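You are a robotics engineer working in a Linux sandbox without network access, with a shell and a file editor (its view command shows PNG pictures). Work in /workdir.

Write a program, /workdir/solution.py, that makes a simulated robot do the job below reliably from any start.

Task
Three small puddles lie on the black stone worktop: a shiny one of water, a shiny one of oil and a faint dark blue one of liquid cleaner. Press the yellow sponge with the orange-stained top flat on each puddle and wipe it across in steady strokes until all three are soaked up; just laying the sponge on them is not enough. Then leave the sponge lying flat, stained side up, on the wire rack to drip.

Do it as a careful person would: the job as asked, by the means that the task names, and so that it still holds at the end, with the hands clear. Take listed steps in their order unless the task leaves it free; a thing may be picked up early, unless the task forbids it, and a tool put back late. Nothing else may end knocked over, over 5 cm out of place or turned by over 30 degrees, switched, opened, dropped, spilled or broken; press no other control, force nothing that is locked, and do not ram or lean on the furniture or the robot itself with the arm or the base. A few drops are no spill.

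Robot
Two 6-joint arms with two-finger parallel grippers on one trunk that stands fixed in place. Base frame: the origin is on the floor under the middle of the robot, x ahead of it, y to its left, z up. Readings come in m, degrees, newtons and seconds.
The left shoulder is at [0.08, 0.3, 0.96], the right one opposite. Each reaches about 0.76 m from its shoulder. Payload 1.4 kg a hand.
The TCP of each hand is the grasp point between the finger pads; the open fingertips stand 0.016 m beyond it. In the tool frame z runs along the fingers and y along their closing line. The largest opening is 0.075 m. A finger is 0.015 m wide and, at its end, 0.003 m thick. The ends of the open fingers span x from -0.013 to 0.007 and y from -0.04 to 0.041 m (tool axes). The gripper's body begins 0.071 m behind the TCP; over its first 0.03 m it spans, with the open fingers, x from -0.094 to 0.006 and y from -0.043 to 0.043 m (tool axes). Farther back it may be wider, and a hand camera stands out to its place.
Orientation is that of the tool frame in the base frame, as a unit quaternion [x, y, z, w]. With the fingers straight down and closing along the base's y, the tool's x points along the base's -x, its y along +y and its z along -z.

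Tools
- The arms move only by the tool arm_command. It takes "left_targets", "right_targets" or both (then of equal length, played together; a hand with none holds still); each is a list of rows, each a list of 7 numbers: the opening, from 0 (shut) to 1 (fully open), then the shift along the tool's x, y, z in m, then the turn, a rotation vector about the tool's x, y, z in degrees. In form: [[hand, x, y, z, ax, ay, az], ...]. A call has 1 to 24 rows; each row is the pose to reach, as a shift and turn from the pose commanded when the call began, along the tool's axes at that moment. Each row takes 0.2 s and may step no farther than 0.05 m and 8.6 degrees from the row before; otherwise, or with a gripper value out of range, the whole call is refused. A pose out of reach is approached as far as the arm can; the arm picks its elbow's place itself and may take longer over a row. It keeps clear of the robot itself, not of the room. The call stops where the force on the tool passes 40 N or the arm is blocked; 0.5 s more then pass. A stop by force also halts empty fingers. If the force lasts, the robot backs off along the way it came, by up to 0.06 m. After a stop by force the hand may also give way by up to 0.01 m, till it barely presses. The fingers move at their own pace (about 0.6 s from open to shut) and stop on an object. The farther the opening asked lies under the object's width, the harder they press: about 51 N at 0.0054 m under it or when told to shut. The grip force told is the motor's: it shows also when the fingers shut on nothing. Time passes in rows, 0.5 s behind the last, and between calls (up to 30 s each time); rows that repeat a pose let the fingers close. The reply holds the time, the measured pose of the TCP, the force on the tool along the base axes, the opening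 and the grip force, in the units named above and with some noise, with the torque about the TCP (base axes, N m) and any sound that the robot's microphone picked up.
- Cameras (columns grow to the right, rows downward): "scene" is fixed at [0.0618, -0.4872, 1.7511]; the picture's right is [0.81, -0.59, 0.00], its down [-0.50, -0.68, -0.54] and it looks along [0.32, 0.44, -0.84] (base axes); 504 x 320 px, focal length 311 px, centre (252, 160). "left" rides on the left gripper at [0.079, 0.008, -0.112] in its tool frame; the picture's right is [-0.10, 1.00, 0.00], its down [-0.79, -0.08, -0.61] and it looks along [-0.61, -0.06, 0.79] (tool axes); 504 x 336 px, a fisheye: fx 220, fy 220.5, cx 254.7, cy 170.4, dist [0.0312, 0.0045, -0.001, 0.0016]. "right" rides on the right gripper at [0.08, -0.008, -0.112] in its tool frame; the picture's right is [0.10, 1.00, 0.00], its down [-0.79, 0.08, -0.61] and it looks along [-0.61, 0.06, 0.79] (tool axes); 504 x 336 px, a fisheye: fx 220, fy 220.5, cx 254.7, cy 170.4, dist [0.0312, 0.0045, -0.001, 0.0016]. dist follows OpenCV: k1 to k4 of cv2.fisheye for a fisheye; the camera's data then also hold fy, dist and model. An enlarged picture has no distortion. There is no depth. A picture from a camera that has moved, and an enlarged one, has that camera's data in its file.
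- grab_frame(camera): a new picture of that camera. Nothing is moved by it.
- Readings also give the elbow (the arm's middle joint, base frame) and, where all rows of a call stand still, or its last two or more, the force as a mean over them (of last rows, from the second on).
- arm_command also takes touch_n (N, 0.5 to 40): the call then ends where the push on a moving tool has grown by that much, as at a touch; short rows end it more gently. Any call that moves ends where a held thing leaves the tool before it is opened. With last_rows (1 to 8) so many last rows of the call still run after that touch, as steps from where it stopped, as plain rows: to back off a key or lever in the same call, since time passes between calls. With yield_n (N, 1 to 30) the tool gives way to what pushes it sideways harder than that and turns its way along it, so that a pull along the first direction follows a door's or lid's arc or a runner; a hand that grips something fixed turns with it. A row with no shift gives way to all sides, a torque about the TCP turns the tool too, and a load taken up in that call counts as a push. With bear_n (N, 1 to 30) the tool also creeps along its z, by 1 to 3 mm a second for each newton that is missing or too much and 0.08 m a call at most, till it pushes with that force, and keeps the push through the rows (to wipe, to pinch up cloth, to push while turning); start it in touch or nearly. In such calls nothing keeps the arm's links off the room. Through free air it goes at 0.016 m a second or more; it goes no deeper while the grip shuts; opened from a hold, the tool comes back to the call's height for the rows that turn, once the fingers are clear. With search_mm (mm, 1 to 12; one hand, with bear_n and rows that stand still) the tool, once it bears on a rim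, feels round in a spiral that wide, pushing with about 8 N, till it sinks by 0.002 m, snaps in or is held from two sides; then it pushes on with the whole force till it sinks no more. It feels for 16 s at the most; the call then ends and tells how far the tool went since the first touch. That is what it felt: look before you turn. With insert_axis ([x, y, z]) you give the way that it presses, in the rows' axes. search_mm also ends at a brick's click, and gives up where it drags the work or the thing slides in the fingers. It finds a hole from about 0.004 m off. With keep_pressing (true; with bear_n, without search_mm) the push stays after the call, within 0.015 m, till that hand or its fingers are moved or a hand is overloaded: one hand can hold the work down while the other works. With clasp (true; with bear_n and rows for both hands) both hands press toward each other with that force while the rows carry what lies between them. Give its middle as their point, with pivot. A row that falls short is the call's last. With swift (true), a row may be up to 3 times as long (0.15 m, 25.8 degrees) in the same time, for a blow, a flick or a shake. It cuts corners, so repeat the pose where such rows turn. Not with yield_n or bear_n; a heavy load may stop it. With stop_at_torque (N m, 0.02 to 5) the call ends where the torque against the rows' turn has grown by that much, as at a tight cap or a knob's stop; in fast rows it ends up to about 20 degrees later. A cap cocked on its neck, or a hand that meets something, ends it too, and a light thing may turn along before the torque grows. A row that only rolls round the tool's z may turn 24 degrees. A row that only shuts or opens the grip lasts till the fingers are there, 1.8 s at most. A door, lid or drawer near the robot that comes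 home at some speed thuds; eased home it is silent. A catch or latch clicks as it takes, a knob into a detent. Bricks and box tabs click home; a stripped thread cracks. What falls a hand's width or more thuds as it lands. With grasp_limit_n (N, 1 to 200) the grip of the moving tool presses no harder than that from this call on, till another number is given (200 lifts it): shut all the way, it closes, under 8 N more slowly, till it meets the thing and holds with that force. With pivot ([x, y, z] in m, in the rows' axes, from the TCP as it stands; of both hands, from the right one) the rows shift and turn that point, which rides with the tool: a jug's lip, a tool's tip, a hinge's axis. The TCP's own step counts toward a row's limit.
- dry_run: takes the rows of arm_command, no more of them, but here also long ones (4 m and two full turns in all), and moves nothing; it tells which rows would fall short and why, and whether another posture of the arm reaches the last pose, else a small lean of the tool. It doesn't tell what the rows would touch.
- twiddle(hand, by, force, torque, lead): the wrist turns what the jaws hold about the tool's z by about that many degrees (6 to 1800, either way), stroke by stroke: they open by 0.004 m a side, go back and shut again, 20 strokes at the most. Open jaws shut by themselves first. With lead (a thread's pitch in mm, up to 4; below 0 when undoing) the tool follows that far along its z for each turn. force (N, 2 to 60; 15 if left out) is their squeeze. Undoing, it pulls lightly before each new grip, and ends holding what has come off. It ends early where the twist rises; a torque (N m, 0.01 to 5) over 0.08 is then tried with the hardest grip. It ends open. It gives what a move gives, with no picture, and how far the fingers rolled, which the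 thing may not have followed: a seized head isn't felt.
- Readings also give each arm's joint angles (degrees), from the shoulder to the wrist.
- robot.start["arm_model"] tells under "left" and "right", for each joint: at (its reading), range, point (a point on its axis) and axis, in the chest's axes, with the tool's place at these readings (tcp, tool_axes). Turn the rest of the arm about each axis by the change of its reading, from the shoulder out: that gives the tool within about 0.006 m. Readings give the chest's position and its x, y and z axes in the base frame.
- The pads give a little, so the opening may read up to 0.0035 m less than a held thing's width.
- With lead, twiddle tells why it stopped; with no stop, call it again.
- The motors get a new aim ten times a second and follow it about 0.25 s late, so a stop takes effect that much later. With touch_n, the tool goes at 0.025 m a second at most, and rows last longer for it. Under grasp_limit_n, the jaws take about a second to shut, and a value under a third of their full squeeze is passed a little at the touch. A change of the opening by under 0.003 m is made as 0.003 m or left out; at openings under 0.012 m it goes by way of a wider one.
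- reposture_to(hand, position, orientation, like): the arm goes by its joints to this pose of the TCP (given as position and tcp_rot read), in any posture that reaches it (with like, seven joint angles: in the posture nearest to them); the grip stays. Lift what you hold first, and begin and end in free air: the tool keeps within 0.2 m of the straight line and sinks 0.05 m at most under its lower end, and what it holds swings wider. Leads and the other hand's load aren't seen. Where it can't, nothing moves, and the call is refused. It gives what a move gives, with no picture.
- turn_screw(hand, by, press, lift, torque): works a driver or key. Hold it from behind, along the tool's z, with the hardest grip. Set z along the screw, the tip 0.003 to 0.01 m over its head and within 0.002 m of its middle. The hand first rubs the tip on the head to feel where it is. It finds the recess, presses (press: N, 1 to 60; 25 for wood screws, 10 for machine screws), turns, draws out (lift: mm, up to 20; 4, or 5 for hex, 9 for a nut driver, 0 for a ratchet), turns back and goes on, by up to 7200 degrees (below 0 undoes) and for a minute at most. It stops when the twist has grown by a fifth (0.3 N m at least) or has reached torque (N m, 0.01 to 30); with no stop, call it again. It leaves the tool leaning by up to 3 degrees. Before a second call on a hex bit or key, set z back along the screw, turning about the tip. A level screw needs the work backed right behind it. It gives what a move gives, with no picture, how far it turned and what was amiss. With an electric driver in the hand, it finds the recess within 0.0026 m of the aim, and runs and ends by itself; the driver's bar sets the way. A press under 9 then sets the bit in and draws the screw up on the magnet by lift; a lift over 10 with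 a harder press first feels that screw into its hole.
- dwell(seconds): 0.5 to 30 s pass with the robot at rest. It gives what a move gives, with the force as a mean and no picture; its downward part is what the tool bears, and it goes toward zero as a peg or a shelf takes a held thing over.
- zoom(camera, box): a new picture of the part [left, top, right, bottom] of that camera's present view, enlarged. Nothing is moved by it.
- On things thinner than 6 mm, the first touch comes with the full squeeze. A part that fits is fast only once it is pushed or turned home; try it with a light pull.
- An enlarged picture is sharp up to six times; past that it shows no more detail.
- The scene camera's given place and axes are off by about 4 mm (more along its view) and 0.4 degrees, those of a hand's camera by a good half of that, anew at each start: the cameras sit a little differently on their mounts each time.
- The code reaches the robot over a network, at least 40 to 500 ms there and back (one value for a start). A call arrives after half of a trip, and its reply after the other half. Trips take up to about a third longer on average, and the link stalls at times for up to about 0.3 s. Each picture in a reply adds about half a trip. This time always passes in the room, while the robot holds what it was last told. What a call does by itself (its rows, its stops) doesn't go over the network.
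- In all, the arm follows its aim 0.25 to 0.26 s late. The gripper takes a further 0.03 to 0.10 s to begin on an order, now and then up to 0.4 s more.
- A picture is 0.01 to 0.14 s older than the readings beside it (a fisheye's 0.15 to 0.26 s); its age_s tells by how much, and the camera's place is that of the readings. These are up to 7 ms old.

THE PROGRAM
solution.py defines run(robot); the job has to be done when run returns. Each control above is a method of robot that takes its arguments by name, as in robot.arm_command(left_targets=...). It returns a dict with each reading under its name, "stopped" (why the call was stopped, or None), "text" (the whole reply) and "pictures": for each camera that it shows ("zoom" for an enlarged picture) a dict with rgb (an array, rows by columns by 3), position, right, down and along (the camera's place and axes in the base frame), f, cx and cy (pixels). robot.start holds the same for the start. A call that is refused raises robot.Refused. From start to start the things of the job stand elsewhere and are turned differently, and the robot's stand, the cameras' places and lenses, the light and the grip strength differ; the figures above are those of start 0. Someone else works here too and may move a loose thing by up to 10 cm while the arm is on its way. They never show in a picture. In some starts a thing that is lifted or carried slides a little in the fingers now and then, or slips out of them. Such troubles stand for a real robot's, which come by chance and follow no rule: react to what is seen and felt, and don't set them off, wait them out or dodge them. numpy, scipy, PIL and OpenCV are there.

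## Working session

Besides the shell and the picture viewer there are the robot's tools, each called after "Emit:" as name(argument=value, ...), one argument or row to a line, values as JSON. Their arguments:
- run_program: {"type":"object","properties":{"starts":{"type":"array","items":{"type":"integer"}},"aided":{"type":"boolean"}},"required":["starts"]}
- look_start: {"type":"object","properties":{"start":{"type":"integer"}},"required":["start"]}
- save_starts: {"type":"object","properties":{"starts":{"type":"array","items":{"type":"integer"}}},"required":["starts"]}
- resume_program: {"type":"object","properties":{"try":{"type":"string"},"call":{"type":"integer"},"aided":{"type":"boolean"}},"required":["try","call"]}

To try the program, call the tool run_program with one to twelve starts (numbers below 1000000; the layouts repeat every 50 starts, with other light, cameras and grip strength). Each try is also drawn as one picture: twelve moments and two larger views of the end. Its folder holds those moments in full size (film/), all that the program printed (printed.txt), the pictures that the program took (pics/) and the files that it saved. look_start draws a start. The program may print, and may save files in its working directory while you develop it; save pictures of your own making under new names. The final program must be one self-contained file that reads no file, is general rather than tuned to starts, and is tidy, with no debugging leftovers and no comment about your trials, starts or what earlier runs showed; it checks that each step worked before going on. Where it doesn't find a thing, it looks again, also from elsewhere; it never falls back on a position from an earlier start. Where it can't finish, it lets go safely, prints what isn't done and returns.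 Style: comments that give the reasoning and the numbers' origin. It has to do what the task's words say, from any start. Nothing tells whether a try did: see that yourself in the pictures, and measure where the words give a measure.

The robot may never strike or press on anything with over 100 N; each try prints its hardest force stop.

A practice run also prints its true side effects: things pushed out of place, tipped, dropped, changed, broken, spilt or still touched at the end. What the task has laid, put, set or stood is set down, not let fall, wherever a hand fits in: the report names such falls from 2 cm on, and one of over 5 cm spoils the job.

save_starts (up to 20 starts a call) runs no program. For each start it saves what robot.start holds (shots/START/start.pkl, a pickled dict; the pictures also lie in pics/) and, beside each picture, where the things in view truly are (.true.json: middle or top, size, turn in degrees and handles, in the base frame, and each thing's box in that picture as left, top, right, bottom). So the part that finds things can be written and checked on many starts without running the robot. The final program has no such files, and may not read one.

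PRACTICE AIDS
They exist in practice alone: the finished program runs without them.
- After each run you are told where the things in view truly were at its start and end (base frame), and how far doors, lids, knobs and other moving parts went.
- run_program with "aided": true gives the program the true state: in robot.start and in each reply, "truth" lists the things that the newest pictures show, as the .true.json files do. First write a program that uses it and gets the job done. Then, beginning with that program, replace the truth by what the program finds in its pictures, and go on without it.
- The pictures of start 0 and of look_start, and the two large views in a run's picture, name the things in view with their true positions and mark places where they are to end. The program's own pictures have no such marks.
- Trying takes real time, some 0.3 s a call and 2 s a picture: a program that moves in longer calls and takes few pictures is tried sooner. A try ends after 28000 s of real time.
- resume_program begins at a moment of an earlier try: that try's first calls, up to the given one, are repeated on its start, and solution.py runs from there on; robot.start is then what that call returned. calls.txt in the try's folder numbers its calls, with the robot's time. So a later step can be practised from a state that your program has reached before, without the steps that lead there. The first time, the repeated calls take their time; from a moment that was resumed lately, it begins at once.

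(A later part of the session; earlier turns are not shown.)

```bash
cd /workdir/dev; cat parts/a_base.py parts/dev.py parts/b_sponge.py
```

```text
"""Wipes three puddles off a worktop with a sponge and leaves the sponge on the wire rack.

1. Find the rack, the sponge and the puddles. A puddle counts where two cameras agree on it.
2. Take the sponge by its long sides, guided by the hand's camera. If the arm can't take it
   where it lies, first bring it nearer.
3. Press it down and draw it over each puddle in straight, overlapping strokes.
4. Put it back, look at the worktop again and wipe up whatever is left.
5. Lay it on the rack, stand back and check how it lies.

Lengths are in metres and angles in degrees, in the base frame unless said otherwise.
A heading is a turn about the vertical from the base's x; the sponge's is that of its long axis.
"""

import contextlib
import itertools

import cv2
import numpy as np
from scipy import ndimage
from scipy.optimize import least_squares, minimize
from scipy.spatial.transform import Rotation

# Measured sizes of the things; where they stand is found anew in the pictures.
TABLE = 0.900                             # height of the worktop
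SPONGE = np.array([0.094, 0.064, 0.034])  # length, width, thickness
RACK = np.array([0.38, 0.26, 0.018])      # length, width, height

OPENING = 0.075  # the gripper's widest, from the robot's description
UP = np.array([0.0, 0.0, 1.0])


class Setback(Exception):
    """A step didn't work: let go, look again and try anew."""


class GiveUp(Exception):
    """Trying anew won't help."""


# ---------------------------------------------------------------- geometry


def turn(axis, degrees):
    return Rotation.from_euler(axis, degrees, degrees=True).as_matrix()


def spin(vector):
    return Rotation.from_rotvec(vector, degrees=True).as_matrix()


def spin_of(rot):
    return Rotation.from_matrix(rot).as_rotvec(degrees=True)


def unit(heading):
    return turn("z", heading)[:, 0]


def heading_of(rot):
    """Heading of the sponge or of the tool, read from the y axis, which both keep about level."""
    return np.degrees(np.arctan2(-rot[0, 1], rot[1, 1]))


def folded(heading, to, period=180):
    """Of the headings that are alike for a symmetric thing, the one nearest to `to`."""
    return (heading - to + period / 2) % period - period / 2 + to


def tool_rotation(heading, tilt):
    """Fingers tilted from straight down towards the heading, closing across it."""
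    return turn("z", heading) @ turn("y", -tilt) @ np.diag([-1.0, 1.0, -1.0])


def box_corners(centre, half, heading=0):
    signs = np.array(list(itertools.product((-1, 1), repeat=3)))
    return centre + (signs * half) @ turn("z", heading).T


def sponge_corners(centre, heading):
    return box_corners(centre, SPONGE / 2, heading)


def project(picture, points):
    """Pixel (column, row) of each point, in a plain or a fisheye picture."""
    ray = np.asarray(points, float) - picture["position"]
    x, y, z = ray @ picture["right"], ray @ picture["down"], ray @ picture["along"]
    if picture.get("model") == "fisheye":
        r = np.hypot(x, y) + 1e-12
        theta = np.arctan2(r, z)
        scale = theta * (1 + sum(k * theta ** (2 * i + 2) for i, k in enumerate(picture["dist"]))) / r
    else:
        scale = 1 / np.maximum(z, 1e-3)
    fy = picture.get("fy", picture["f"])
    return np.stack([picture["cx"] + picture["f"] * x * scale, picture["cy"] + fy * y * scale], -1)


def along_ray(picture, points, height):
    """Where the camera's rays through the points meet a level plane."""
    ray = points - picture["position"]
    return picture["position"] + ray * (height - picture["position"][2]) / ray[..., 2:]


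# ---------------------------------------------------------------- the arms


class Linkage:
    """An arm's geometry, from the robot's own model, to tell beforehand what the arm can reach.

    The first joint swings a plane in which shoulder, elbow and wrist bend; the last two joints
    yaw and roll the tool. The model lists seven joints, of which the third stays at zero.
    """

    def __init__(self, start, hand):
        model = start["arm_model"][hand]
        point = np.array(model["point"]) + start["chest position"]
        axis = np.array(model["axis"])
        self.range = np.array(model["range"])[[1, 3, 4, 5, 6]]
        self.base = point[0] * [1, 1, 0]
        self.shoulder_out = np.linalg.norm((point[1] - point[0])[:2])
        self.shoulder_z = point[1][2]
        upper, fore = point[3] - point[1], point[4] - point[3]
        self.upper, self.fore = np.linalg.norm(upper), np.linalg.norm(fore)
        self.elbow_zero = model["at"][3] - np.degrees(np.arccos(upper @ fore / self.upper / self.fore))
        wrist = point[6] + axis[6] * ((point[5] - point[6]) @ axis[6])
        self.wrist_link = np.linalg.norm(wrist - point[4])
        self.wrist_in_tool = np.array(model["tool_axes"]) @ (wrist - model["tcp"] - start["chest position"])

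    def solve(self, pos, rot):
        """How far the arm is from full stretch at this pose, and its joint angles from the shoulder on."""
        wrist = pos + rot @ self.wrist_in_tool
        out = (wrist - self.base) * [1, 1, 0]
        radius = np.linalg.norm(out)
        out /= radius
        side, z = np.cross(UP, out), rot[:, 2]
        yaw = np.arcsin(np.clip(z @ side, -1, 1))
        pitch = np.arctan2(z @ out, -z[2])
        r = radius - self.wrist_link * np.sin(pitch) - self.shoulder_out
        h = wrist[2] + self.wrist_link * np.cos(pitch) - self.shoulder_z
        span = np.hypot(r, h)
        bend = np.arccos(np.clip((span**2 - self.upper**2 - self.fore**2) / (2 * self.upper * self.fore), -1, 1))
        shoulder = np.arctan2(r, h) - np.arctan2(self.fore * np.sin(bend), self.upper + self.fore * np.cos(bend))
        level = side - z * (z @ side)
        roll = np.arctan2(np.cross(level, rot[:, 1]) @ z, level @ rot[:, 1])
        shoulder, elbow = np.degrees(shoulder), np.degrees(bend) + self.elbow_zero
        joints = [shoulder, elbow, 180 - np.degrees(pitch) - shoulder - elbow, 90 - np.degrees(yaw), np.degrees(roll)]
        return self.upper + self.fore - span, np.array(joints)

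    def spare(self, pos, rot):
        """Reach left over at this pose; a degree from a joint's limit counts as 2 mm."""
        slack, joints = self.solve(pos, rot)
        return min(slack, 0.002 * np.min(np.minimum(joints - self.range[:, 0], self.range[:, 1] - joints)))


class Arm:
    """One arm, moved by poses in the base frame. `pos` and `rot` are as read, `aim_*` as commanded."""

    def __init__(self, robot, hand):
        self.robot, self.hand = robot, hand
        self.linkage = Linkage(robot.start, hand)
        self.outward = 1 if hand == "left" else -1
        self.opening = 1.0
        self.camera_offset = 0.0  # how far the camera sees its own fingers off to the side
        self.drift = np.zeros(3)  # how far this hand last saw the sponge from where the scene camera had
        self.read(robot.start)
        self.aim_pos, self.aim_rot = self.pos, self.rot

    def read(self, reply):
        self.reply = reply; self.force = np.array(reply[self.hand + "_wrist_force"]); self.width = reply[self.hand + "_grip_width"]  # DEV
        self.pos = np.array(reply[self.hand + "_position"])
        self.rot = Rotation.from_quat(reply[self.hand + "_tcp_rot"]).as_matrix()
        self.grip_force = reply[self.hand + "_gripper_force"]

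    def bearing(self, pos):
        x, y, _ = pos - self.linkage.base
        return np.degrees(np.arctan2(y, x))

    def steps_through(self, poses, speed):
        """Poses for rows of 0.2 s along straight lines; 7 degrees a row stays under the limit of 8.6."""
        steps = []
        last_pos, last_rot = self.aim_pos, self.aim_rot
        for pos, rot in poses:
            # A row out of reach would leave the commanded pose unknown, so stay 2 mm short of full stretch.
            pos = pos - unit(self.bearing(pos)) * max(0, 0.002 - self.linkage.solve(pos, rot)[0])
            shift, twist = pos - last_pos, spin_of(last_rot.T @ rot)
            count = int(np.ceil(max(np.linalg.norm(shift) / (0.2 * speed), np.linalg.norm(twist) / 7, 1e-6)))
            steps += [(last_pos + shift * k, last_rot @ spin(twist * k)) for k in np.linspace(0, 1, count + 1)[1:]]
            last_pos, last_rot = pos, rot
        return steps

    def follow(self, poses, speed=0.2, settle=0, **options):
        """Goes through the poses and rests for `settle` rows. False if the robot reports its load lost."""
        steps = self.steps_through(poses, speed)
        steps += [steps[-1] if steps else (self.aim_pos, self.aim_rot)] * settle
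        for first in range(0, len(steps), 24):  # a call takes 24 rows at most
            chunk = steps[first:first + 24]
            rows = [np.r_[self.opening, self.aim_rot.T @ (pos - self.aim_pos), spin_of(self.aim_rot.T @ rot)].tolist()
                    for pos, rot in chunk]
            reply = self.robot.arm_command(**{self.hand + "_targets": rows}, **options)
            self.read(reply)
            self.aim_pos, self.aim_rot = chunk[-1]
            show(self)  # DEV
            if reply["stopped"]:
                self.aim_pos, self.aim_rot = self.pos, self.rot
                if "left the tool" in reply["stopped"]:
                    return False
                raise Setback(f"the {self.hand} arm ran into something")
        return True

    def move(self, pos, rot=None, **options):
        self.follow([(pos, self.aim_rot if rot is None else rot)], **options)

    def set_opening(self, width):
        self.opening = width / OPENING
        self.follow([], settle=3)  # 0.6 s, the fingers' time for their whole way

    def swing_to(self, bearing):
        """Swings round the shoulder, drawn in and 14 cm up, clear of the worktop and of the other arm."""
        now = self.bearing(self.aim_pos)
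        bearings = np.linspace(now, bearing, 2 + int(abs(bearing - now) / 25))
        self.follow([(self.linkage.base + 0.28 * unit(b) + (TABLE + 0.14) * UP, tool_rotation(b, 12))
                     for b in bearings], speed=0.22)

    def stand_back(self):
        """Rises straight up from the worktop, then swings aside, out of the scene camera's way."""
        if self.pos[2] < TABLE + 0.09:
            self.move(self.aim_pos + (TABLE + 0.10 - self.pos[2]) * UP, speed=0.12)
        if abs(self.bearing(self.aim_pos) - 70 * self.outward) > 1:
            self.swing_to(70 * self.outward)
def show(s,tag=''):
    z=s.rot[:,2]; y=s.rot[:,1]; r=s.reply
    dv=Rotation.from_matrix(s.rot@s.aim_rot.T).as_rotvec(degrees=True)
    log(f"  {s.hand[0]} t={r['clock']:.1f} p={np.round(s.pos,3).tolist()} off={np.round(1000*(s.pos-s.aim_pos)).astype(int).tolist()} rot={np.round(dv).astype(int).tolist()} tilt={np.degrees(np.arccos(-z[2])):.0f} hd={np.degrees(np.arctan2(-y[0],y[1])):.0f} F={s.force.tolist()} w={s.width} gf={s.grip_force}"+(f" STOP {r['stopped']}" if r['stopped'] else ''))
def tr(r,name='sponge'):
    for t in r.get('truth',[]):
        if t['name']==name and 'centre' in t: return t
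def true_pose(t):
    c=np.array(t['corners'])[:,:2]; e=c[0]-c[1]; f=c[1]-c[2]
    if np.linalg.norm(f)>np.linalg.norm(e): e=f
    h=np.degrees(np.arctan2(e[1],e[0])); h=(h+60)%180-60
    return np.array(t['centre']),h
def zoom_at(robot,c,half,hz=0.0):
    sc=robot.start['pictures']['scene']
    uv=project(sc,[np.array(c)+[a*half,b*half,d*hz] for a in(-1,1) for b in(-1,1) for d in (-1,1)])
    box=[int(max(0,uv[:,0].min())),int(max(0,uv[:,1].min())),int(min(504,uv[:,0].max())),int(min(320,uv[:,1].max()))]
    if box[2]-box[0]<10 or box[3]-box[1]<10: return {}
    return robot.zoom(camera='scene',box=box)
def peek(robot,a,half=0.07,c=None):
    r=zoom_at(robot,a.pos if c is None else c,half,0.02); t=tr(r)
    if t: log('     truth',t['centre'],round(true_pose(t)[1],1),t['top_z'],[c[2] for c in t['corners']],'rel',np.round(np.array(t['centre'])-a.pos,4))
    return r

def log(*a):
    with open('log.txt','a') as f: print(*[np.round(np.asarray(x,float),4).tolist() if isinstance(x,(np.ndarray,float,np.floating)) else x for x in a],file=f)
def truth_now(robot,name='sponge'):
    if 'truth' not in robot.start: return ''
    T=robot.grab_frame(camera='scene')
    if name!='sponge': return [(t['top'],t['yaw']) for t in T['truth'] if t['name']==name and 'top' in t]
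    return truth_of(T)
def truth_of(T):
    t=tr(T)
    return (t['centre'],round(float(true_pose(t)[1]),1),t['top_z']) if t else None
STRENGTH=[]


# ---------------------------------------------------------------- the sponge in a picture


def sponge_shape(radius=0.006, bevel=0.002):
    """Points whose hull is the sponge: a box with rounded corners and bevelled edges."""
    core = SPONGE / 2 - [radius, radius, bevel]
    rounding = [[(radius - inset) * np.cos(a), (radius - inset) * np.sin(a), inset]
                for inset in (0, bevel) for a in np.radians([0, 30, 60, 90])]
    return np.vstack([box_corners(0, core + offset) for offset in rounding])


def blurred(image, sigma):
    return cv2.GaussianBlur(image.astype(np.float32), (0, 0), sigma)


def disc(size):
    return cv2.getStructuringElement(cv2.MORPH_ELLIPSE, (int(size) | 1,) * 2)


def pixels_per_metre(picture, point):
    return picture["f"] / ((point - picture["position"]) @ picture["along"])


def sponge_colours(rgb, blur):
    """How strongly each pixel shows one of the sponge's colours (0 if none), and whether that is yellow.

    The foam's yellow and the top's orange and green all lack blue, which stone and wire don't.
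    Yellow has to be purer, because the foam casts a yellow glow on the stone round it.
    """
    red, green, blue = np.moveaxis(blurred(rgb, blur), -1, 0)
    bright = np.maximum(red, green)
    chroma = np.where(bright > blue, bright - np.minimum(red, blue), 0)
    yellow = (green > 0.74 * red) & (green < 1.1 * red)
    return chroma * (chroma > np.maximum(25, np.where(yellow, 0.34, 0.25) * bright)), yellow


def sponge_mask(picture, centre):
    """The sponge's silhouette near the expected centre, or None."""
    px = pixels_per_metre(picture, centre)
    chroma, yellow = sponge_colours(picture["rgb"], max(0.6, 0.0004 * px))
    u, v = project(picture, centre)
    rows, cols = np.indices(chroma.shape)
    near = (np.hypot(cols - u, rows - v) < SPONGE[0] / 2 * px) & (chroma > 0)
    if near.sum() < 0.0005 * px**2:  # a tenth of the top
        return None
    # Set by the sponge's own colour, the level suits any light and leaves out its dim mirror image.
    mask = chroma > np.where(yellow, 0.45, 0.3) * np.percentile(chroma[near], 70)
    # Drop wires and specks (2 mm), bridge the dark seam under the top (7 mm), cut off tails (8 mm).
    mask = cv2.morphologyEx(mask.astype(np.uint8), cv2.MORPH_OPEN, disc(0.002 * px))
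    mask = ndimage.binary_fill_holes(cv2.morphologyEx(mask, cv2.MORPH_CLOSE, disc(0.007 * px)))
    labels, count = ndimage.label(cv2.morphologyEx(mask.astype(np.uint8), cv2.MORPH_OPEN, disc(0.008 * px)))
    if count == 0:
        return None
    return labels == 1 + np.argmax(ndimage.sum(near, labels, np.arange(1, count + 1)))


def outward_normals(hull):
    normal = (np.roll(hull, -1, 0) - hull)[:, ::-1] * [1, -1]
    return normal / (np.linalg.norm(normal, axis=1, keepdims=True) + 1e-9)


def colour_edges(colourful, hull, reach, count):
    """At `count` places round a hull, the point within `reach` pixels where colour fades most steeply."""
    along = np.r_[0, np.cumsum(np.linalg.norm(np.roll(hull, -1, 0) - hull, axis=1))]
    at = np.linspace(0, along[-1], count, endpoint=False)
    start = np.stack([np.interp(at, along, np.r_[line, line[0]]) for line in hull.T], -1)
    normal = outward_normals(hull)[np.searchsorted(along, at, "right") - 1]
    rays = start[:, None] + normal[:, None] * np.arange(-reach, reach, 0.25)[:, None]
    profile = ndimage.map_coordinates(colourful, [rays[..., 1] - 0.5, rays[..., 0] - 0.5], order=1, cval=np.nan)
    whole = np.isfinite(profile).all(1)
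    return rays[whole, np.argmin(np.gradient(profile[whole], axis=1), 1)]


def fit_sponge(picture, mask, centre, rot, spread):
    """Fits the sponge's shape to its outline, first to the mask's and then to the exact colour edges.

    `spread` is how far the pose may stray from the one given: three shifts and three turns.
    Returns the centre, the rotation and the share of the outline that fits within 1.5 mm.
    """
    shape, px, count = sponge_shape(), pixels_per_metre(picture, centre), 120
    origin = np.full(6, 10.0)  # away from zero, since the solver's steps are relative to the values

    def pose(x):
        x = (x - origin) * spread
        return centre + x[:3], spin(x[3:]) @ rot

    def hull_at(x):
        middle, axes = pose(x)
        return cv2.convexHull(project(picture, middle + shape @ axes.T).astype(np.float32))[:, 0].astype(float)

    def gaps(x, edge):
        hull = hull_at(x)
        normal = outward_normals(hull)
        return (edge @ normal.T - np.sum(hull * normal, 1)).max(1) / px

    def improve(x, edge, tolerance):
        def misfit(x):
            gap = gaps(x, edge) / tolerance  # weighed by its logarithm, a hidden stretch does little harm
            return np.r_[0.5 * np.sign(gap) * np.sqrt(np.log1p(gap**2)), x - origin]
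        return least_squares(misfit, x, diff_step=1e-3, max_nfev=25).x

    contours, _ = cv2.findContours(mask.astype(np.uint8), cv2.RETR_EXTERNAL, cv2.CHAIN_APPROX_NONE)
    edge = max(contours, key=len)[:, 0]
    edge = edge[np.all((edge > 0) & (edge < np.array(mask.shape[::-1]) - 1), axis=1)] + 0.5
    x = improve(origin, edge[::1 + len(edge) // count], 0.004)
    colourful = np.sqrt(np.ptp(blurred(picture["rgb"], max(1.0, 0.0005 * px)), axis=-1) + 10)
    for reach in (0.007, 0.004, 0.003):
        edge = colour_edges(colourful, hull_at(x), reach * px, count)
        x = improve(x, edge, reach / 4)
    return *pose(x), np.sum(np.abs(gaps(x, edge)) < 0.0015) / count


def sampled(picture, image, points):
    """An image's values where the picture shows a grid of points."""
    return cv2.remap(image.astype(np.float32), project(picture, points).astype(np.float32) - 0.5, None, cv2.INTER_CUBIC)


def stain_is_up(picture, mask, centre, rot):
    """Whether the upper face is less yellow than the sides; on a toppled sponge it is the other way round."""
    corners = centre + box_corners(SPONGE[2] / 2 * UP, SPONGE / 2 * [1, 1, 0]) @ rot.T
    top = cv2.fillConvexPoly(np.zeros(mask.shape, np.uint8), cv2.convexHull(project(picture, corners).astype(int)), 1) > 0
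    _, green, blue = np.moveaxis(np.log(picture["rgb"] + 8.0), -1, 0)
    log("  foam on top", np.median((green - blue)[mask & ~top]) - np.median((green - blue)[mask & top]))  # DEV
    return np.median((green - blue)[mask & top]) < np.median((green - blue)[mask & ~top])


def slopes(picture, image, line, way, steps):
    """How steeply an image changes along `way`, at each of the steps from each point of a line."""
    return np.gradient(sampled(picture, image, line[:, None] + steps[:, None] * way), axis=1)


def finger_offset(picture, pos, rot):
    """How far to the side a hand's camera sees its own open fingers, since it sits askew on its mount."""
    steps = np.arange(-0.007, 0.0071, 0.00025)
    z = np.arange(-0.03, 0.012, 0.001)
    offsets = []
    for y in (-OPENING / 2, OPENING / 2):
        edge = pos + np.c_[0.65 * z - 0.016, np.full_like(z, y), z] @ rot.T  # a finger's slanted inner edge
        slope = np.linalg.norm(slopes(picture, picture["rgb"], edge, rot[:, 1], steps), axis=-1)
        offsets.append(steps[np.argmax(np.median(slope, axis=0))])
    return np.mean(offsets) if np.ptp(offsets) < 0.004 else 0.0  # only if both fingers tell the same


def fit_end(picture, centre, rot):
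    """The sponge's centre as a hand's camera sees it from close behind, within 16 mm of the one given.

    From there the fingers and the mirror image spoil the outline, but the near end's yellow face is
    clear. Its two sides give the sideways place and, by their distance, the range; the seam
    under the top, 8 mm above the middle, gives the height.
    """
    red, green, blue = np.moveaxis(np.log(blurred(picture["rgb"], 0.8) + 8), -1, 0)
    foam = np.minimum(red, green)
    steps = np.arange(-0.016, 0.0161, 0.00025)
    seam = np.array([-SPONGE[0] / 2, 0, 0.008])

    def edge(image, middle, half, way):
        line = centre + (middle + np.linspace(-1, 1, 15)[:, None] * half) @ rot.T
        slope = np.median(slopes(picture, image, line, rot @ way, steps), axis=0)
        STRENGTH.append(round(float(-slope.min()), 3))  # DEV
        if slope.min() > -0.000:
            raise Setback("the sponge isn't in front of the hand's camera")
        return steps[np.argmin(slope)]

    up = edge(foam, seam, [0, 0.015, 0], UP)
    # The sides are sought in the middle of the foam, 5 mm in from the end, where the rounded corners end.
    right, left = (edge(foam - blue, seam + [0.005, side * SPONGE[1] / 2, up - 0.011], 0.007 * UP, [0, side, 0])
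                   for side in (-1, 1))
    seen = centre + rot @ (seam + [0, (left - right) / 2, up])
    scale = SPONGE[1] / (SPONGE[1] + left + right)
    return picture["position"] + (seen - picture["position"]) * scale - rot @ seam
```

```bash
cd /workdir/dev; cat parts/c_map.py parts/d_puddle.py parts/e_scene.py
```

```text
# ---------------------------------------------------------------- the worktop from above

PITCH = 0.001                                   # cell of the top views, so their sizes in cells are millimetres
AREA = np.array([[0.30, 0.88], [-0.44, 0.46]])  # x and y range searched: a little more than the arms can reach


def map_points(height=TABLE):
    xs, ys = (np.arange(low, high, PITCH) for low, high in AREA)
    return np.stack([*np.meshgrid(xs, ys, indexing="ij"), np.full((len(xs), len(ys)), height)], -1)


def top_view(pictures, points):
    """The colour that the pictures show at each point, blended over their borders, and where they show any."""
    total, weight = np.zeros(points.shape, np.float32), np.zeros(points.shape[:2], np.float32)
    for picture in pictures:
        pixel = project(picture, points).astype(np.float32) - 0.5
        inside = np.minimum(pixel, np.array(picture["rgb"].shape[1::-1]) - 1 - pixel).min(-1).clip(0, 20)
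        total += inside[..., None] * cv2.remap(picture["rgb"], pixel, None, cv2.INTER_LINEAR)
        weight += inside
    return total / np.maximum(weight, 1e-6)[..., None], weight > 0


def brightness(rgb):
    """On a log scale, so that differences don't depend on the light; the 8 tames the grain in the dark."""
    return np.log(rgb.mean(-1) + 8)


def pattern(rgb, seen):
    """Joints, veins and puddles' edges, clipped so that a glare counts no more than they do."""
    detail = blurred(brightness(rgb), 3) - blurred(brightness(rgb), 12)
    return np.tanh(detail / 0.1) * ndimage.binary_erosion(seen, iterations=12)


def camera_error(pictures, reference):
    """The turn by which a hand camera's pose is misread, found by matching the scene camera's top view."""
    points = map_points()
    own = pattern(*top_view(pictures, points))
    camera = pictures[0]["position"]
    wanted = (pattern(reference.rgb, reference.covered) * reference.stone)[::5, ::5]
    rays = points[::5, ::5][wanted != 0] - camera
    wanted = wanted[wanted != 0]

    def mismatch(error):
        places = along_ray(pictures[0], camera + rays @ spin(error).T, TABLE)[:, :2]
        return -wanted @ ndimage.map_coordinates(own, ((places - AREA[:, 0]) / PITCH).T, order=1)

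    # The robot's description allows for 6 degrees.
    coarse = min(itertools.product(range(-6, 7), range(-6, 7), (-4, 0, 4)), key=mismatch)
    options = {"initial_simplex": coarse + np.eye(4, 3), "xatol": 0.05}
    log("aligned", minimize(mismatch, coarse, method="Nelder-Mead", options=options).x)  # DEV
    return spin(minimize(mismatch, coarse, method="Nelder-Mead", options=options).x)


class Rack:
    """The wire rack, by the middle of its top and the heading of its long side."""

    def __init__(self, centre, heading):
        self.centre, self.heading = centre, heading
        self.axes = turn("z", heading)

    def corners(self):
        return box_corners(self.centre - RACK[2] / 2 * UP, RACK / 2, self.heading)

    def inset(self, points):
        """How far points lie inside the rack's outline; negative outside."""
        local = (points - self.centre) @ self.axes
        return (RACK[:2] / 2 - np.abs(local[..., :2])).min(-1)

    def overlap(self, centre, heading):
        """How far a sponge at this place reaches over the rack; negative if it is clear of it."""
        return self.inset(sponge_corners(centre, heading)).max()

    def props(self, centre, heading):
        """Whether a sponge at this place leans on the rim, by more than the 6 mm of its rounded corner."""
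        return self.inset(centre) <= 0 and self.overlap(centre, heading) > 0.006

    def resting(self, centre, heading):
        """Height of the middle, and rotation, of a sponge that lies at this place."""
        if not self.props(centre, heading):
            return TABLE + RACK[2] * (self.inset(centre) > 0) + SPONGE[2] / 2, turn("z", heading)
        local = (centre - self.centre) @ self.axes
        side = np.argmax(np.abs(local[:2]) - RACK[:2] / 2)
        outward = self.axes[:, side] * np.sign(local[side])
        extent = ((sponge_corners(centre, heading) - centre) @ outward).max()
        slope = np.arctan2(RACK[2], extent - self.inset(centre))
        lean = spin(np.cross(UP, outward) * np.degrees(slope))
        return TABLE + extent * np.sin(slope) + SPONGE[2] / 2 * np.cos(slope), lean @ turn("z", heading)


def find_rack(pictures):
    """The rack-sized rectangle that is best filled with parallel wires, or None."""
    view, seen = top_view(pictures, map_points(TABLE + RACK[2]))
    grey = blurred(brightness(view), 0.7)
    # A wire is under 7 mm wide and 40 % brighter than the stone; the gaps between wires are under 15 mm.
    wire = grey - cv2.morphologyEx(grey, cv2.MORPH_OPEN, np.ones((7, 7))) > 0.35
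    grid = cv2.morphologyEx(wire.astype(np.uint8), cv2.MORPH_CLOSE, disc(15))
    # With their angle doubled, the slopes of parallel wires add up, while those of creases cancel out.
    down, across = np.gradient(grey)
    doubled = (down + 1j * across) ** 2
    lined = ndimage.gaussian_filter(doubled / (np.abs(doubled) + 0.003), 12)
    grid = np.where(seen, grid * np.clip(np.abs(lined) / 0.15, 0, 1) - 0.5, 0).astype(np.float32)
    main = np.degrees(np.angle(np.sum((lined**2)[grid > 0]))) / 4
    size = np.round(RACK[1::-1] / PITCH).astype(int)
    side = int(np.hypot(*grid.shape))
    best, rack = 0.15, None  # a whole rack scores about 0.5, bare stone under 0
    for heading in (main, main + 90):
        axes = turn("z", -heading)[:2, :2]
        to_map = np.c_[axes, (np.array(grid.shape[::-1]) - axes @ (side, side)) / 2]
        square = cv2.warpAffine(grid, to_map, (side, side), flags=cv2.WARP_INVERSE_MAP)
        inner, outer = (cv2.boxFilter(square, -1, box.tolist(), normalize=False, borderType=cv2.BORDER_CONSTANT)
                        for box in (size, size + 30))
        _, score, _, at = cv2.minMaxLoc((2 * inner - outer) / size.prod())  # wires within, none just outside
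        if score > best:
            middle = AREA[:, 0] + PITCH * (to_map @ [*at, 1])[::-1]
            best, rack = score, Rack(np.r_[middle, TABLE + RACK[2]], heading)
    log("rack", *([rack.centre, rack.heading, best] if rack else []))  # DEV
    return rack


# ---------------------------------------------------------------- the puddles

# The least step in its sign (see View) by which a liquid has to stand out from the stone round it:
# about 40 % of the step that it usually makes, and above the stone's own mottling.
LIQUIDS = {"water": 0.12, "oil": 0.025, "cleaner": 0.12}
UNSEEN = -9.0  # below any sign's value, so it sorts first


def circle(radius, count):
    angles = 2 * np.pi * np.arange(count) / count
    return np.round(radius / PITCH * np.c_[np.cos(angles), np.sin(angles)]).astype(int)


class View:
    """One camera's top view of the worktop, with a sign of each liquid in each cell."""

    def __init__(self, pictures, things):
        self.points = map_points()
        self.rgb, self.covered = top_view(pictures, self.points)
        smooth = blurred(cv2.medianBlur(self.rgb.round().astype(np.uint8), 9), 2)  # without specks and joints
        red, green, blue = np.moveaxis(np.log(smooth + 8), -1, 0)
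        light = (red + green + blue) / 3
        self.redness = red - green
        # Water is paler than the stone, oil yellower and a little darker, and the cleaner bluer.
        self.signs = {"water": light, "oil": (red + 2 * green) / 3 - blue - 0.1 * light, "cleaner": blue - red}
        # Things hide the stone behind them, and their mirror images tint it in front of them.
        hidden = np.zeros(light.shape, np.uint8)
        for corners in things:
            flat = along_ray(pictures[0], np.vstack([corners, corners * [1, 1, -1] + 2 * TABLE * UP]), TABLE)
            cells = ((flat[:, :2] - AREA[:, 0]) / PITCH)[:, ::-1].astype(np.int32)
            cv2.fillConvexPoly(hidden, cv2.convexHull(cells), 1)
        seen = self.covered & (cv2.dilate(hidden, np.ones((9, 9))) == 0)
        # Tape, cups and glare are over 2.5 times as bright as the stone; no puddle is.
        self.stone = seen & (light < np.percentile(light[seen], 25) + np.log(2.5))

    def near(self, cell, radius):
        return np.linalg.norm(self.points - self.points[cell], axis=-1) < radius

    def samples(self, liquid, rows, cols):
        """Sorted signs within and round a puddle at these cells; the puddles measure 6 to 9 cm across."""
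        pad = 60
        signs = np.pad(np.where(self.stone, self.signs[liquid], UNSEEN), pad, constant_values=UNSEEN)
        within = np.vstack([circle(0.008, 6), circle(0.016, 10), circle(0.022, 14)])
        return [np.sort(signs[np.add.outer(rows + pad, ring[:, 0]), np.add.outer(cols + pad, ring[:, 1])], -1)
                for ring in (within, circle(0.052, 36))]

    def spots(self, liquid):
        """All that looks like a puddle of this liquid."""
        rows, cols = np.mgrid[:self.stone.shape[0]:3, :self.stone.shape[1]:3]
        within, around = self.samples(liquid, rows, cols)
        # Three quarters of the inside have to beat nearly all of the ring, half of which has to be in view.
        score = np.where(around[..., 18] > UNSEEN, within[..., 7] - around[..., -5], UNSEEN)
        peaks = (score == ndimage.maximum_filter(score, 21)) & (score > LIQUIDS[liquid])
        spots = [Spot(self, liquid, *peak) for peak in zip(score[peaks], zip(rows[peaks], cols[peaks]))]
        # A puddle covers well over 10 cm2, and none is redder than the stone, as an orange thing's mirror image is.
        return [spot for spot in spots if len(spot.points) * PITCH**2 > 0.001 and np.median(self.redness[spot.wet])
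                < np.median(self.redness[self.stone & self.near(spot.cell, 0.1)]) + 0.1]


class Spot:
    """A puddle as one view shows it."""

    def __init__(self, view, liquid, score, cell):
        self.view, self.liquid, self.score, self.cell = view, liquid, score, cell
        within, self.around = (np.median(signs[signs > UNSEEN]) for signs in view.samples(liquid, *cell))
        self.contrast = within - self.around
        wet = (view.signs[liquid] > self.around + 0.4 * self.contrast) & view.stone & view.near(cell, 0.06)
        labels, _ = ndimage.label(ndimage.binary_opening(wet, np.ones((5, 5))))
        self.wet = np.isin(labels, labels[view.near(cell, 0.025)]) & (labels > 0)
        self.points = view.points[self.wet]

    def compare(self, later):
        """The cells that are wet in a later view from the same place, and those that can be judged at all.

        Judging by the change cancels the stone's mottling: a wet cell has kept its sign, or has
        gained it because the sponge pushed liquid there. The strokes reach 10 cm from the middle.
        """
        judged = self.view.stone & later.stone & self.view.near(self.cell, 0.1)
        ring = judged & ~self.view.near(self.cell, 0.06)
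        first, now = self.view.signs[self.liquid], later.signs[self.liquid]
        now = now - (np.median((now - first)[ring]) if ring.any() else 0)  # the exposure may have changed
        change = (now - first) / self.contrast
        wet = np.where(self.wet, change > -0.3, change > 0.5) & (now > self.around + 0.5 * self.contrast)
        return wet & judged, judged


def agreed(spots):
    """The clearest two spots that different views show at one place, or None; a glare shifts with the view."""
    pairs = [(a, b) for a, b in itertools.combinations(spots, 2)
             if a.view is not b.view and np.linalg.norm(a.points.mean(0) - b.points.mean(0)) < 0.025]
    return max(pairs, key=lambda pair: min(spot.score for spot in pair), default=None)


def remains_of(pair, later_views):
    """What is left of a puddle, in patches at least 7 mm wide."""
    wet, judged = np.swapaxes([spot.compare(later_views[spot.view]) for spot in pair], 0, 1)
    # Where the puddle lay one view will do if the other doesn't deny it; elsewhere the
    # sponge's yellow glow can pass for oil, so there it takes both.
    left = np.where(pair[0].wet | pair[1].wet, wet.any(0) & ~(judged & ~wet).any(0), wet.all(0))
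    return pair[0].view.points[ndimage.binary_opening(left, np.ones((7, 7)))]


# ---------------------------------------------------------------- looking

# Where the hands look from, in turn: hand, bearing from its shoulder, distance from it, tilt.
VIEWPOINTS = [("right", 10, 0.365, 24), ("right", 31, 0.405, 28), ("left", -10, 0.365, 24), ("left", -31, 0.405, 28)]


class Look:
    """What a camera sees from where it stands now: its whole picture and enlarged tiles of it."""

    def __init__(self, robot, camera):
        self.robot, self.camera = robot, camera
        self.whole = robot.grab_frame(camera=camera)["pictures"][camera]
        self.tiles = []
        self.error = np.eye(3)

    def corrected(self, picture):
        return {**picture, **{axis: self.error.T @ picture[axis] for axis in ("right", "down", "along")}}

    def correct(self, error):
        self.error = error
        self.whole, *self.tiles = map(self.corrected, [self.whole, *self.tiles])

    def zoom(self, pixels):
        """The enlarged box round these pixels, in a list that is empty if the box lies out of view."""
        size = self.whole["rgb"].shape[1::-1]
        low, high = (np.clip(bound(pixels, 0), 0, size).astype(int).tolist() for bound in (np.min, np.max))
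        if min(np.subtract(high, low)) < 12:
            return []
        return [self.corrected(self.robot.zoom(camera=self.camera, box=low + high)["pictures"]["zoom"])]

    def close_up(self, centre, half):
        return self.zoom(project(self.whole, box_corners(centre, half)))


def orange_patches(picture):
    """Middles of the orange patches that could be the sponge's top, the likeliest first."""
    points = map_points(TABLE + SPONGE[2])
    rgb, _ = top_view([picture], points)
    chroma, yellow = sponge_colours(rgb, 1.5)
    labels, count = ndimage.label(ndimage.binary_opening((chroma > 0.35 * rgb[..., 0]) & ~yellow, np.ones((7, 7))))
    patches = [points[labels == label] for label in range(1, count + 1)]
    # The stain covers about three quarters of the top, and most of it may be hidden.
    sizes = [len(patch) * PITCH**2 / (0.75 * SPONGE[0] * SPONGE[1]) for patch in patches]
    return [patches[i].mean(0) for i in np.argsort(np.abs(np.log(sizes))) if 0.15 < sizes[i] < 2.5]


def find_sponge(look, rack):
    """Centre and heading of the sponge, if it lies stained side up, or None."""
    spread = [0.02, 0.02, 0.01, 0.5, 0.5, 40]
    for patch in orange_patches(look.whole)[:3]:
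        centre = patch - SPONGE[2] / 2 * UP
        for close in look.close_up(centre, [0.08, 0.08, 0.025]):
            mask = sponge_mask(close, centre)
            if mask is None:
                continue
            fits = [fit_sponge(close, mask, centre, turn("z", heading), spread) for heading in (0, 60, 120)]
            centre, rot, share = max(fits, key=lambda fit: fit[2])
            # One picture gives a ray, not a depth. What the sponge rests on fixes its height and lean.
            for _ in range(2):
                height, rot = rack.resting(centre, heading_of(rot))
                centre, rot, share = fit_sponge(close, mask, along_ray(close, centre, height), rot, spread)
                centre = along_ray(close, centre, height)
            log("scene fit", centre, heading_of(rot), share, rack.props(centre, heading_of(rot)))  # DEV
            if share > 0.6 and stain_is_up(close, mask, centre, rot):
                return centre, heading_of(rot)
    return None


class Scene:
    """What is known of the worktop. All places are as the scene camera sees them."""

    def __init__(self, robot, arms):
        self.robot, self.arms = robot, arms
        self.overview = self.rack = self.sponge = None
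        self.front = None  # the rack's near edge as first seen: the worktop reaches at least that near
        self.camera_errors = {}
        self.first_views = []

    def things(self):
        return ([self.rack.corners()] if self.rack else []) + ([sponge_corners(*self.sponge)] if self.sponge else [])

    def stand_back(self, but=None):
        for arm in self.arms.values():
            if arm is not but:
                arm.stand_back()

    def looks(self):
        """The scene camera's last look and then, for as long as the caller asks, new ones from the hands."""
        yield self.overview
        for viewpoint in VIEWPOINTS:
            hand, bearing, distance, tilt = viewpoint
            arm = self.arms[hand]
            self.stand_back(but=arm)
            arm.opening = 1.0
            arm.swing_to(bearing)
            arm.move(arm.linkage.base + distance * unit(bearing) + (TABLE + 0.2) * UP,
                     tool_rotation(-15 * arm.outward, tilt), settle=2)
            look = Look(self.robot, hand)
            for left in (70, 235):  # the half of the picture that the fingers leave free
                look.tiles += look.zoom([(left, 0), (left + 200, 165)])
            # Reckoned once, while the puddles are there to match; the arm comes back to the same posture.
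            if viewpoint not in self.camera_errors:
                self.camera_errors[viewpoint] = camera_error(look.tiles, View(self.overview.tiles, self.things()))
            look.correct(self.camera_errors[viewpoint])
            yield look

    def survey(self):
        """Finds the rack and the sponge anew, from elsewhere too if the scene camera doesn't show them."""
        self.stand_back()
        self.overview = Look(self.robot, "scene")
        half = np.ptp(AREA, axis=1) / [4, 6]  # in 2 by 3 tiles, wires and puddles' edges are sharp
        for tile in itertools.product((1, 3), (1, 3, 5)):
            self.overview.tiles += self.overview.close_up([*AREA[:, 0] + half * tile, TABLE], [*half, 0])
        log("survey", truth_now(self.robot))  # DEV
        self.rack = self.sponge = None
        for look in self.looks():
            self.rack = self.rack or find_rack(look.tiles)
            self.sponge = self.rack and find_sponge(look, self.rack)
            if self.sponge:
                self.front = self.front or self.rack.corners()[:, 0].min()
                return
        raise GiveUp("no sponge is to be seen lying stained side up" if self.rack else "no rack is to be seen")

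    def check_rack(self):
        """As long as the rack stays put, the scene camera shows its wires in the very same pixels."""
        x, y = np.meshgrid(np.linspace(-0.5, 0.5, 120), np.linspace(-0.5, 0.5, 80), indexing="ij")
        points = self.rack.centre + (np.stack([x, y, 0 * x], -1) * RACK) @ self.rack.axes.T
        wires = []
        for picture in self.overview.whole, Look(self.robot, "scene").whole:
            grey = brightness(picture["rgb"])
            wires.append(sampled(picture, grey - blurred(grey, 2), points).reshape(3, -1))
        # The arm may hide some of the rack, so one unchanged third of it is enough.
        log("rack same", np.array([np.corrcoef(*third)[0, 1] for third in zip(*wires)]))  # DEV
        if max(np.corrcoef(*third)[0, 1] for third in zip(*wires)) < 0.5:
            raise Setback("the rack has been moved")

    def views(self):
        self.survey()
        return (View(look.tiles, self.things()) for look in self.looks())

    def find_puddles(self):
        """For each liquid that is found, the two spots that agree on it."""
        self.first_views, puddles = [], {}
        spots = {liquid: [] for liquid in LIQUIDS}
        for view in self.views():
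            self.first_views.append(view)
            for liquid in LIQUIDS:
                spots[liquid] += view.spots(liquid)
                puddles[liquid] = agreed(spots[liquid])
            if all(puddles.values()):
                break
        for liquid, pair in puddles.items():  # DEV
            log("puddle", liquid, [(self.first_views.index(s.view), round(float(s.score), 3), np.round(s.points.mean(0)[:2] - self.rack.centre[:2] + [0.6, 0.16], 3).tolist(), np.round(np.ptp(s.points, axis=0)[:2], 3).tolist()) for s in pair or []])  # DEV
        return {liquid: pair for liquid, pair in puddles.items() if pair}

    def still_wet(self, puddles):
        """The wet points of each puddle of which more than a few drops (1 cm2, a fiftieth) are left."""
        later_views = dict(zip(self.first_views, self.views()))
        remains = {liquid: remains_of(pair, later_views) for liquid, pair in puddles.items()}
        log("remains", {liquid: len(points) for liquid, points in remains.items()})  # DEV
        return {liquid: points for liquid, points in remains.items() if len(points) * PITCH**2 > 0.0001}
```

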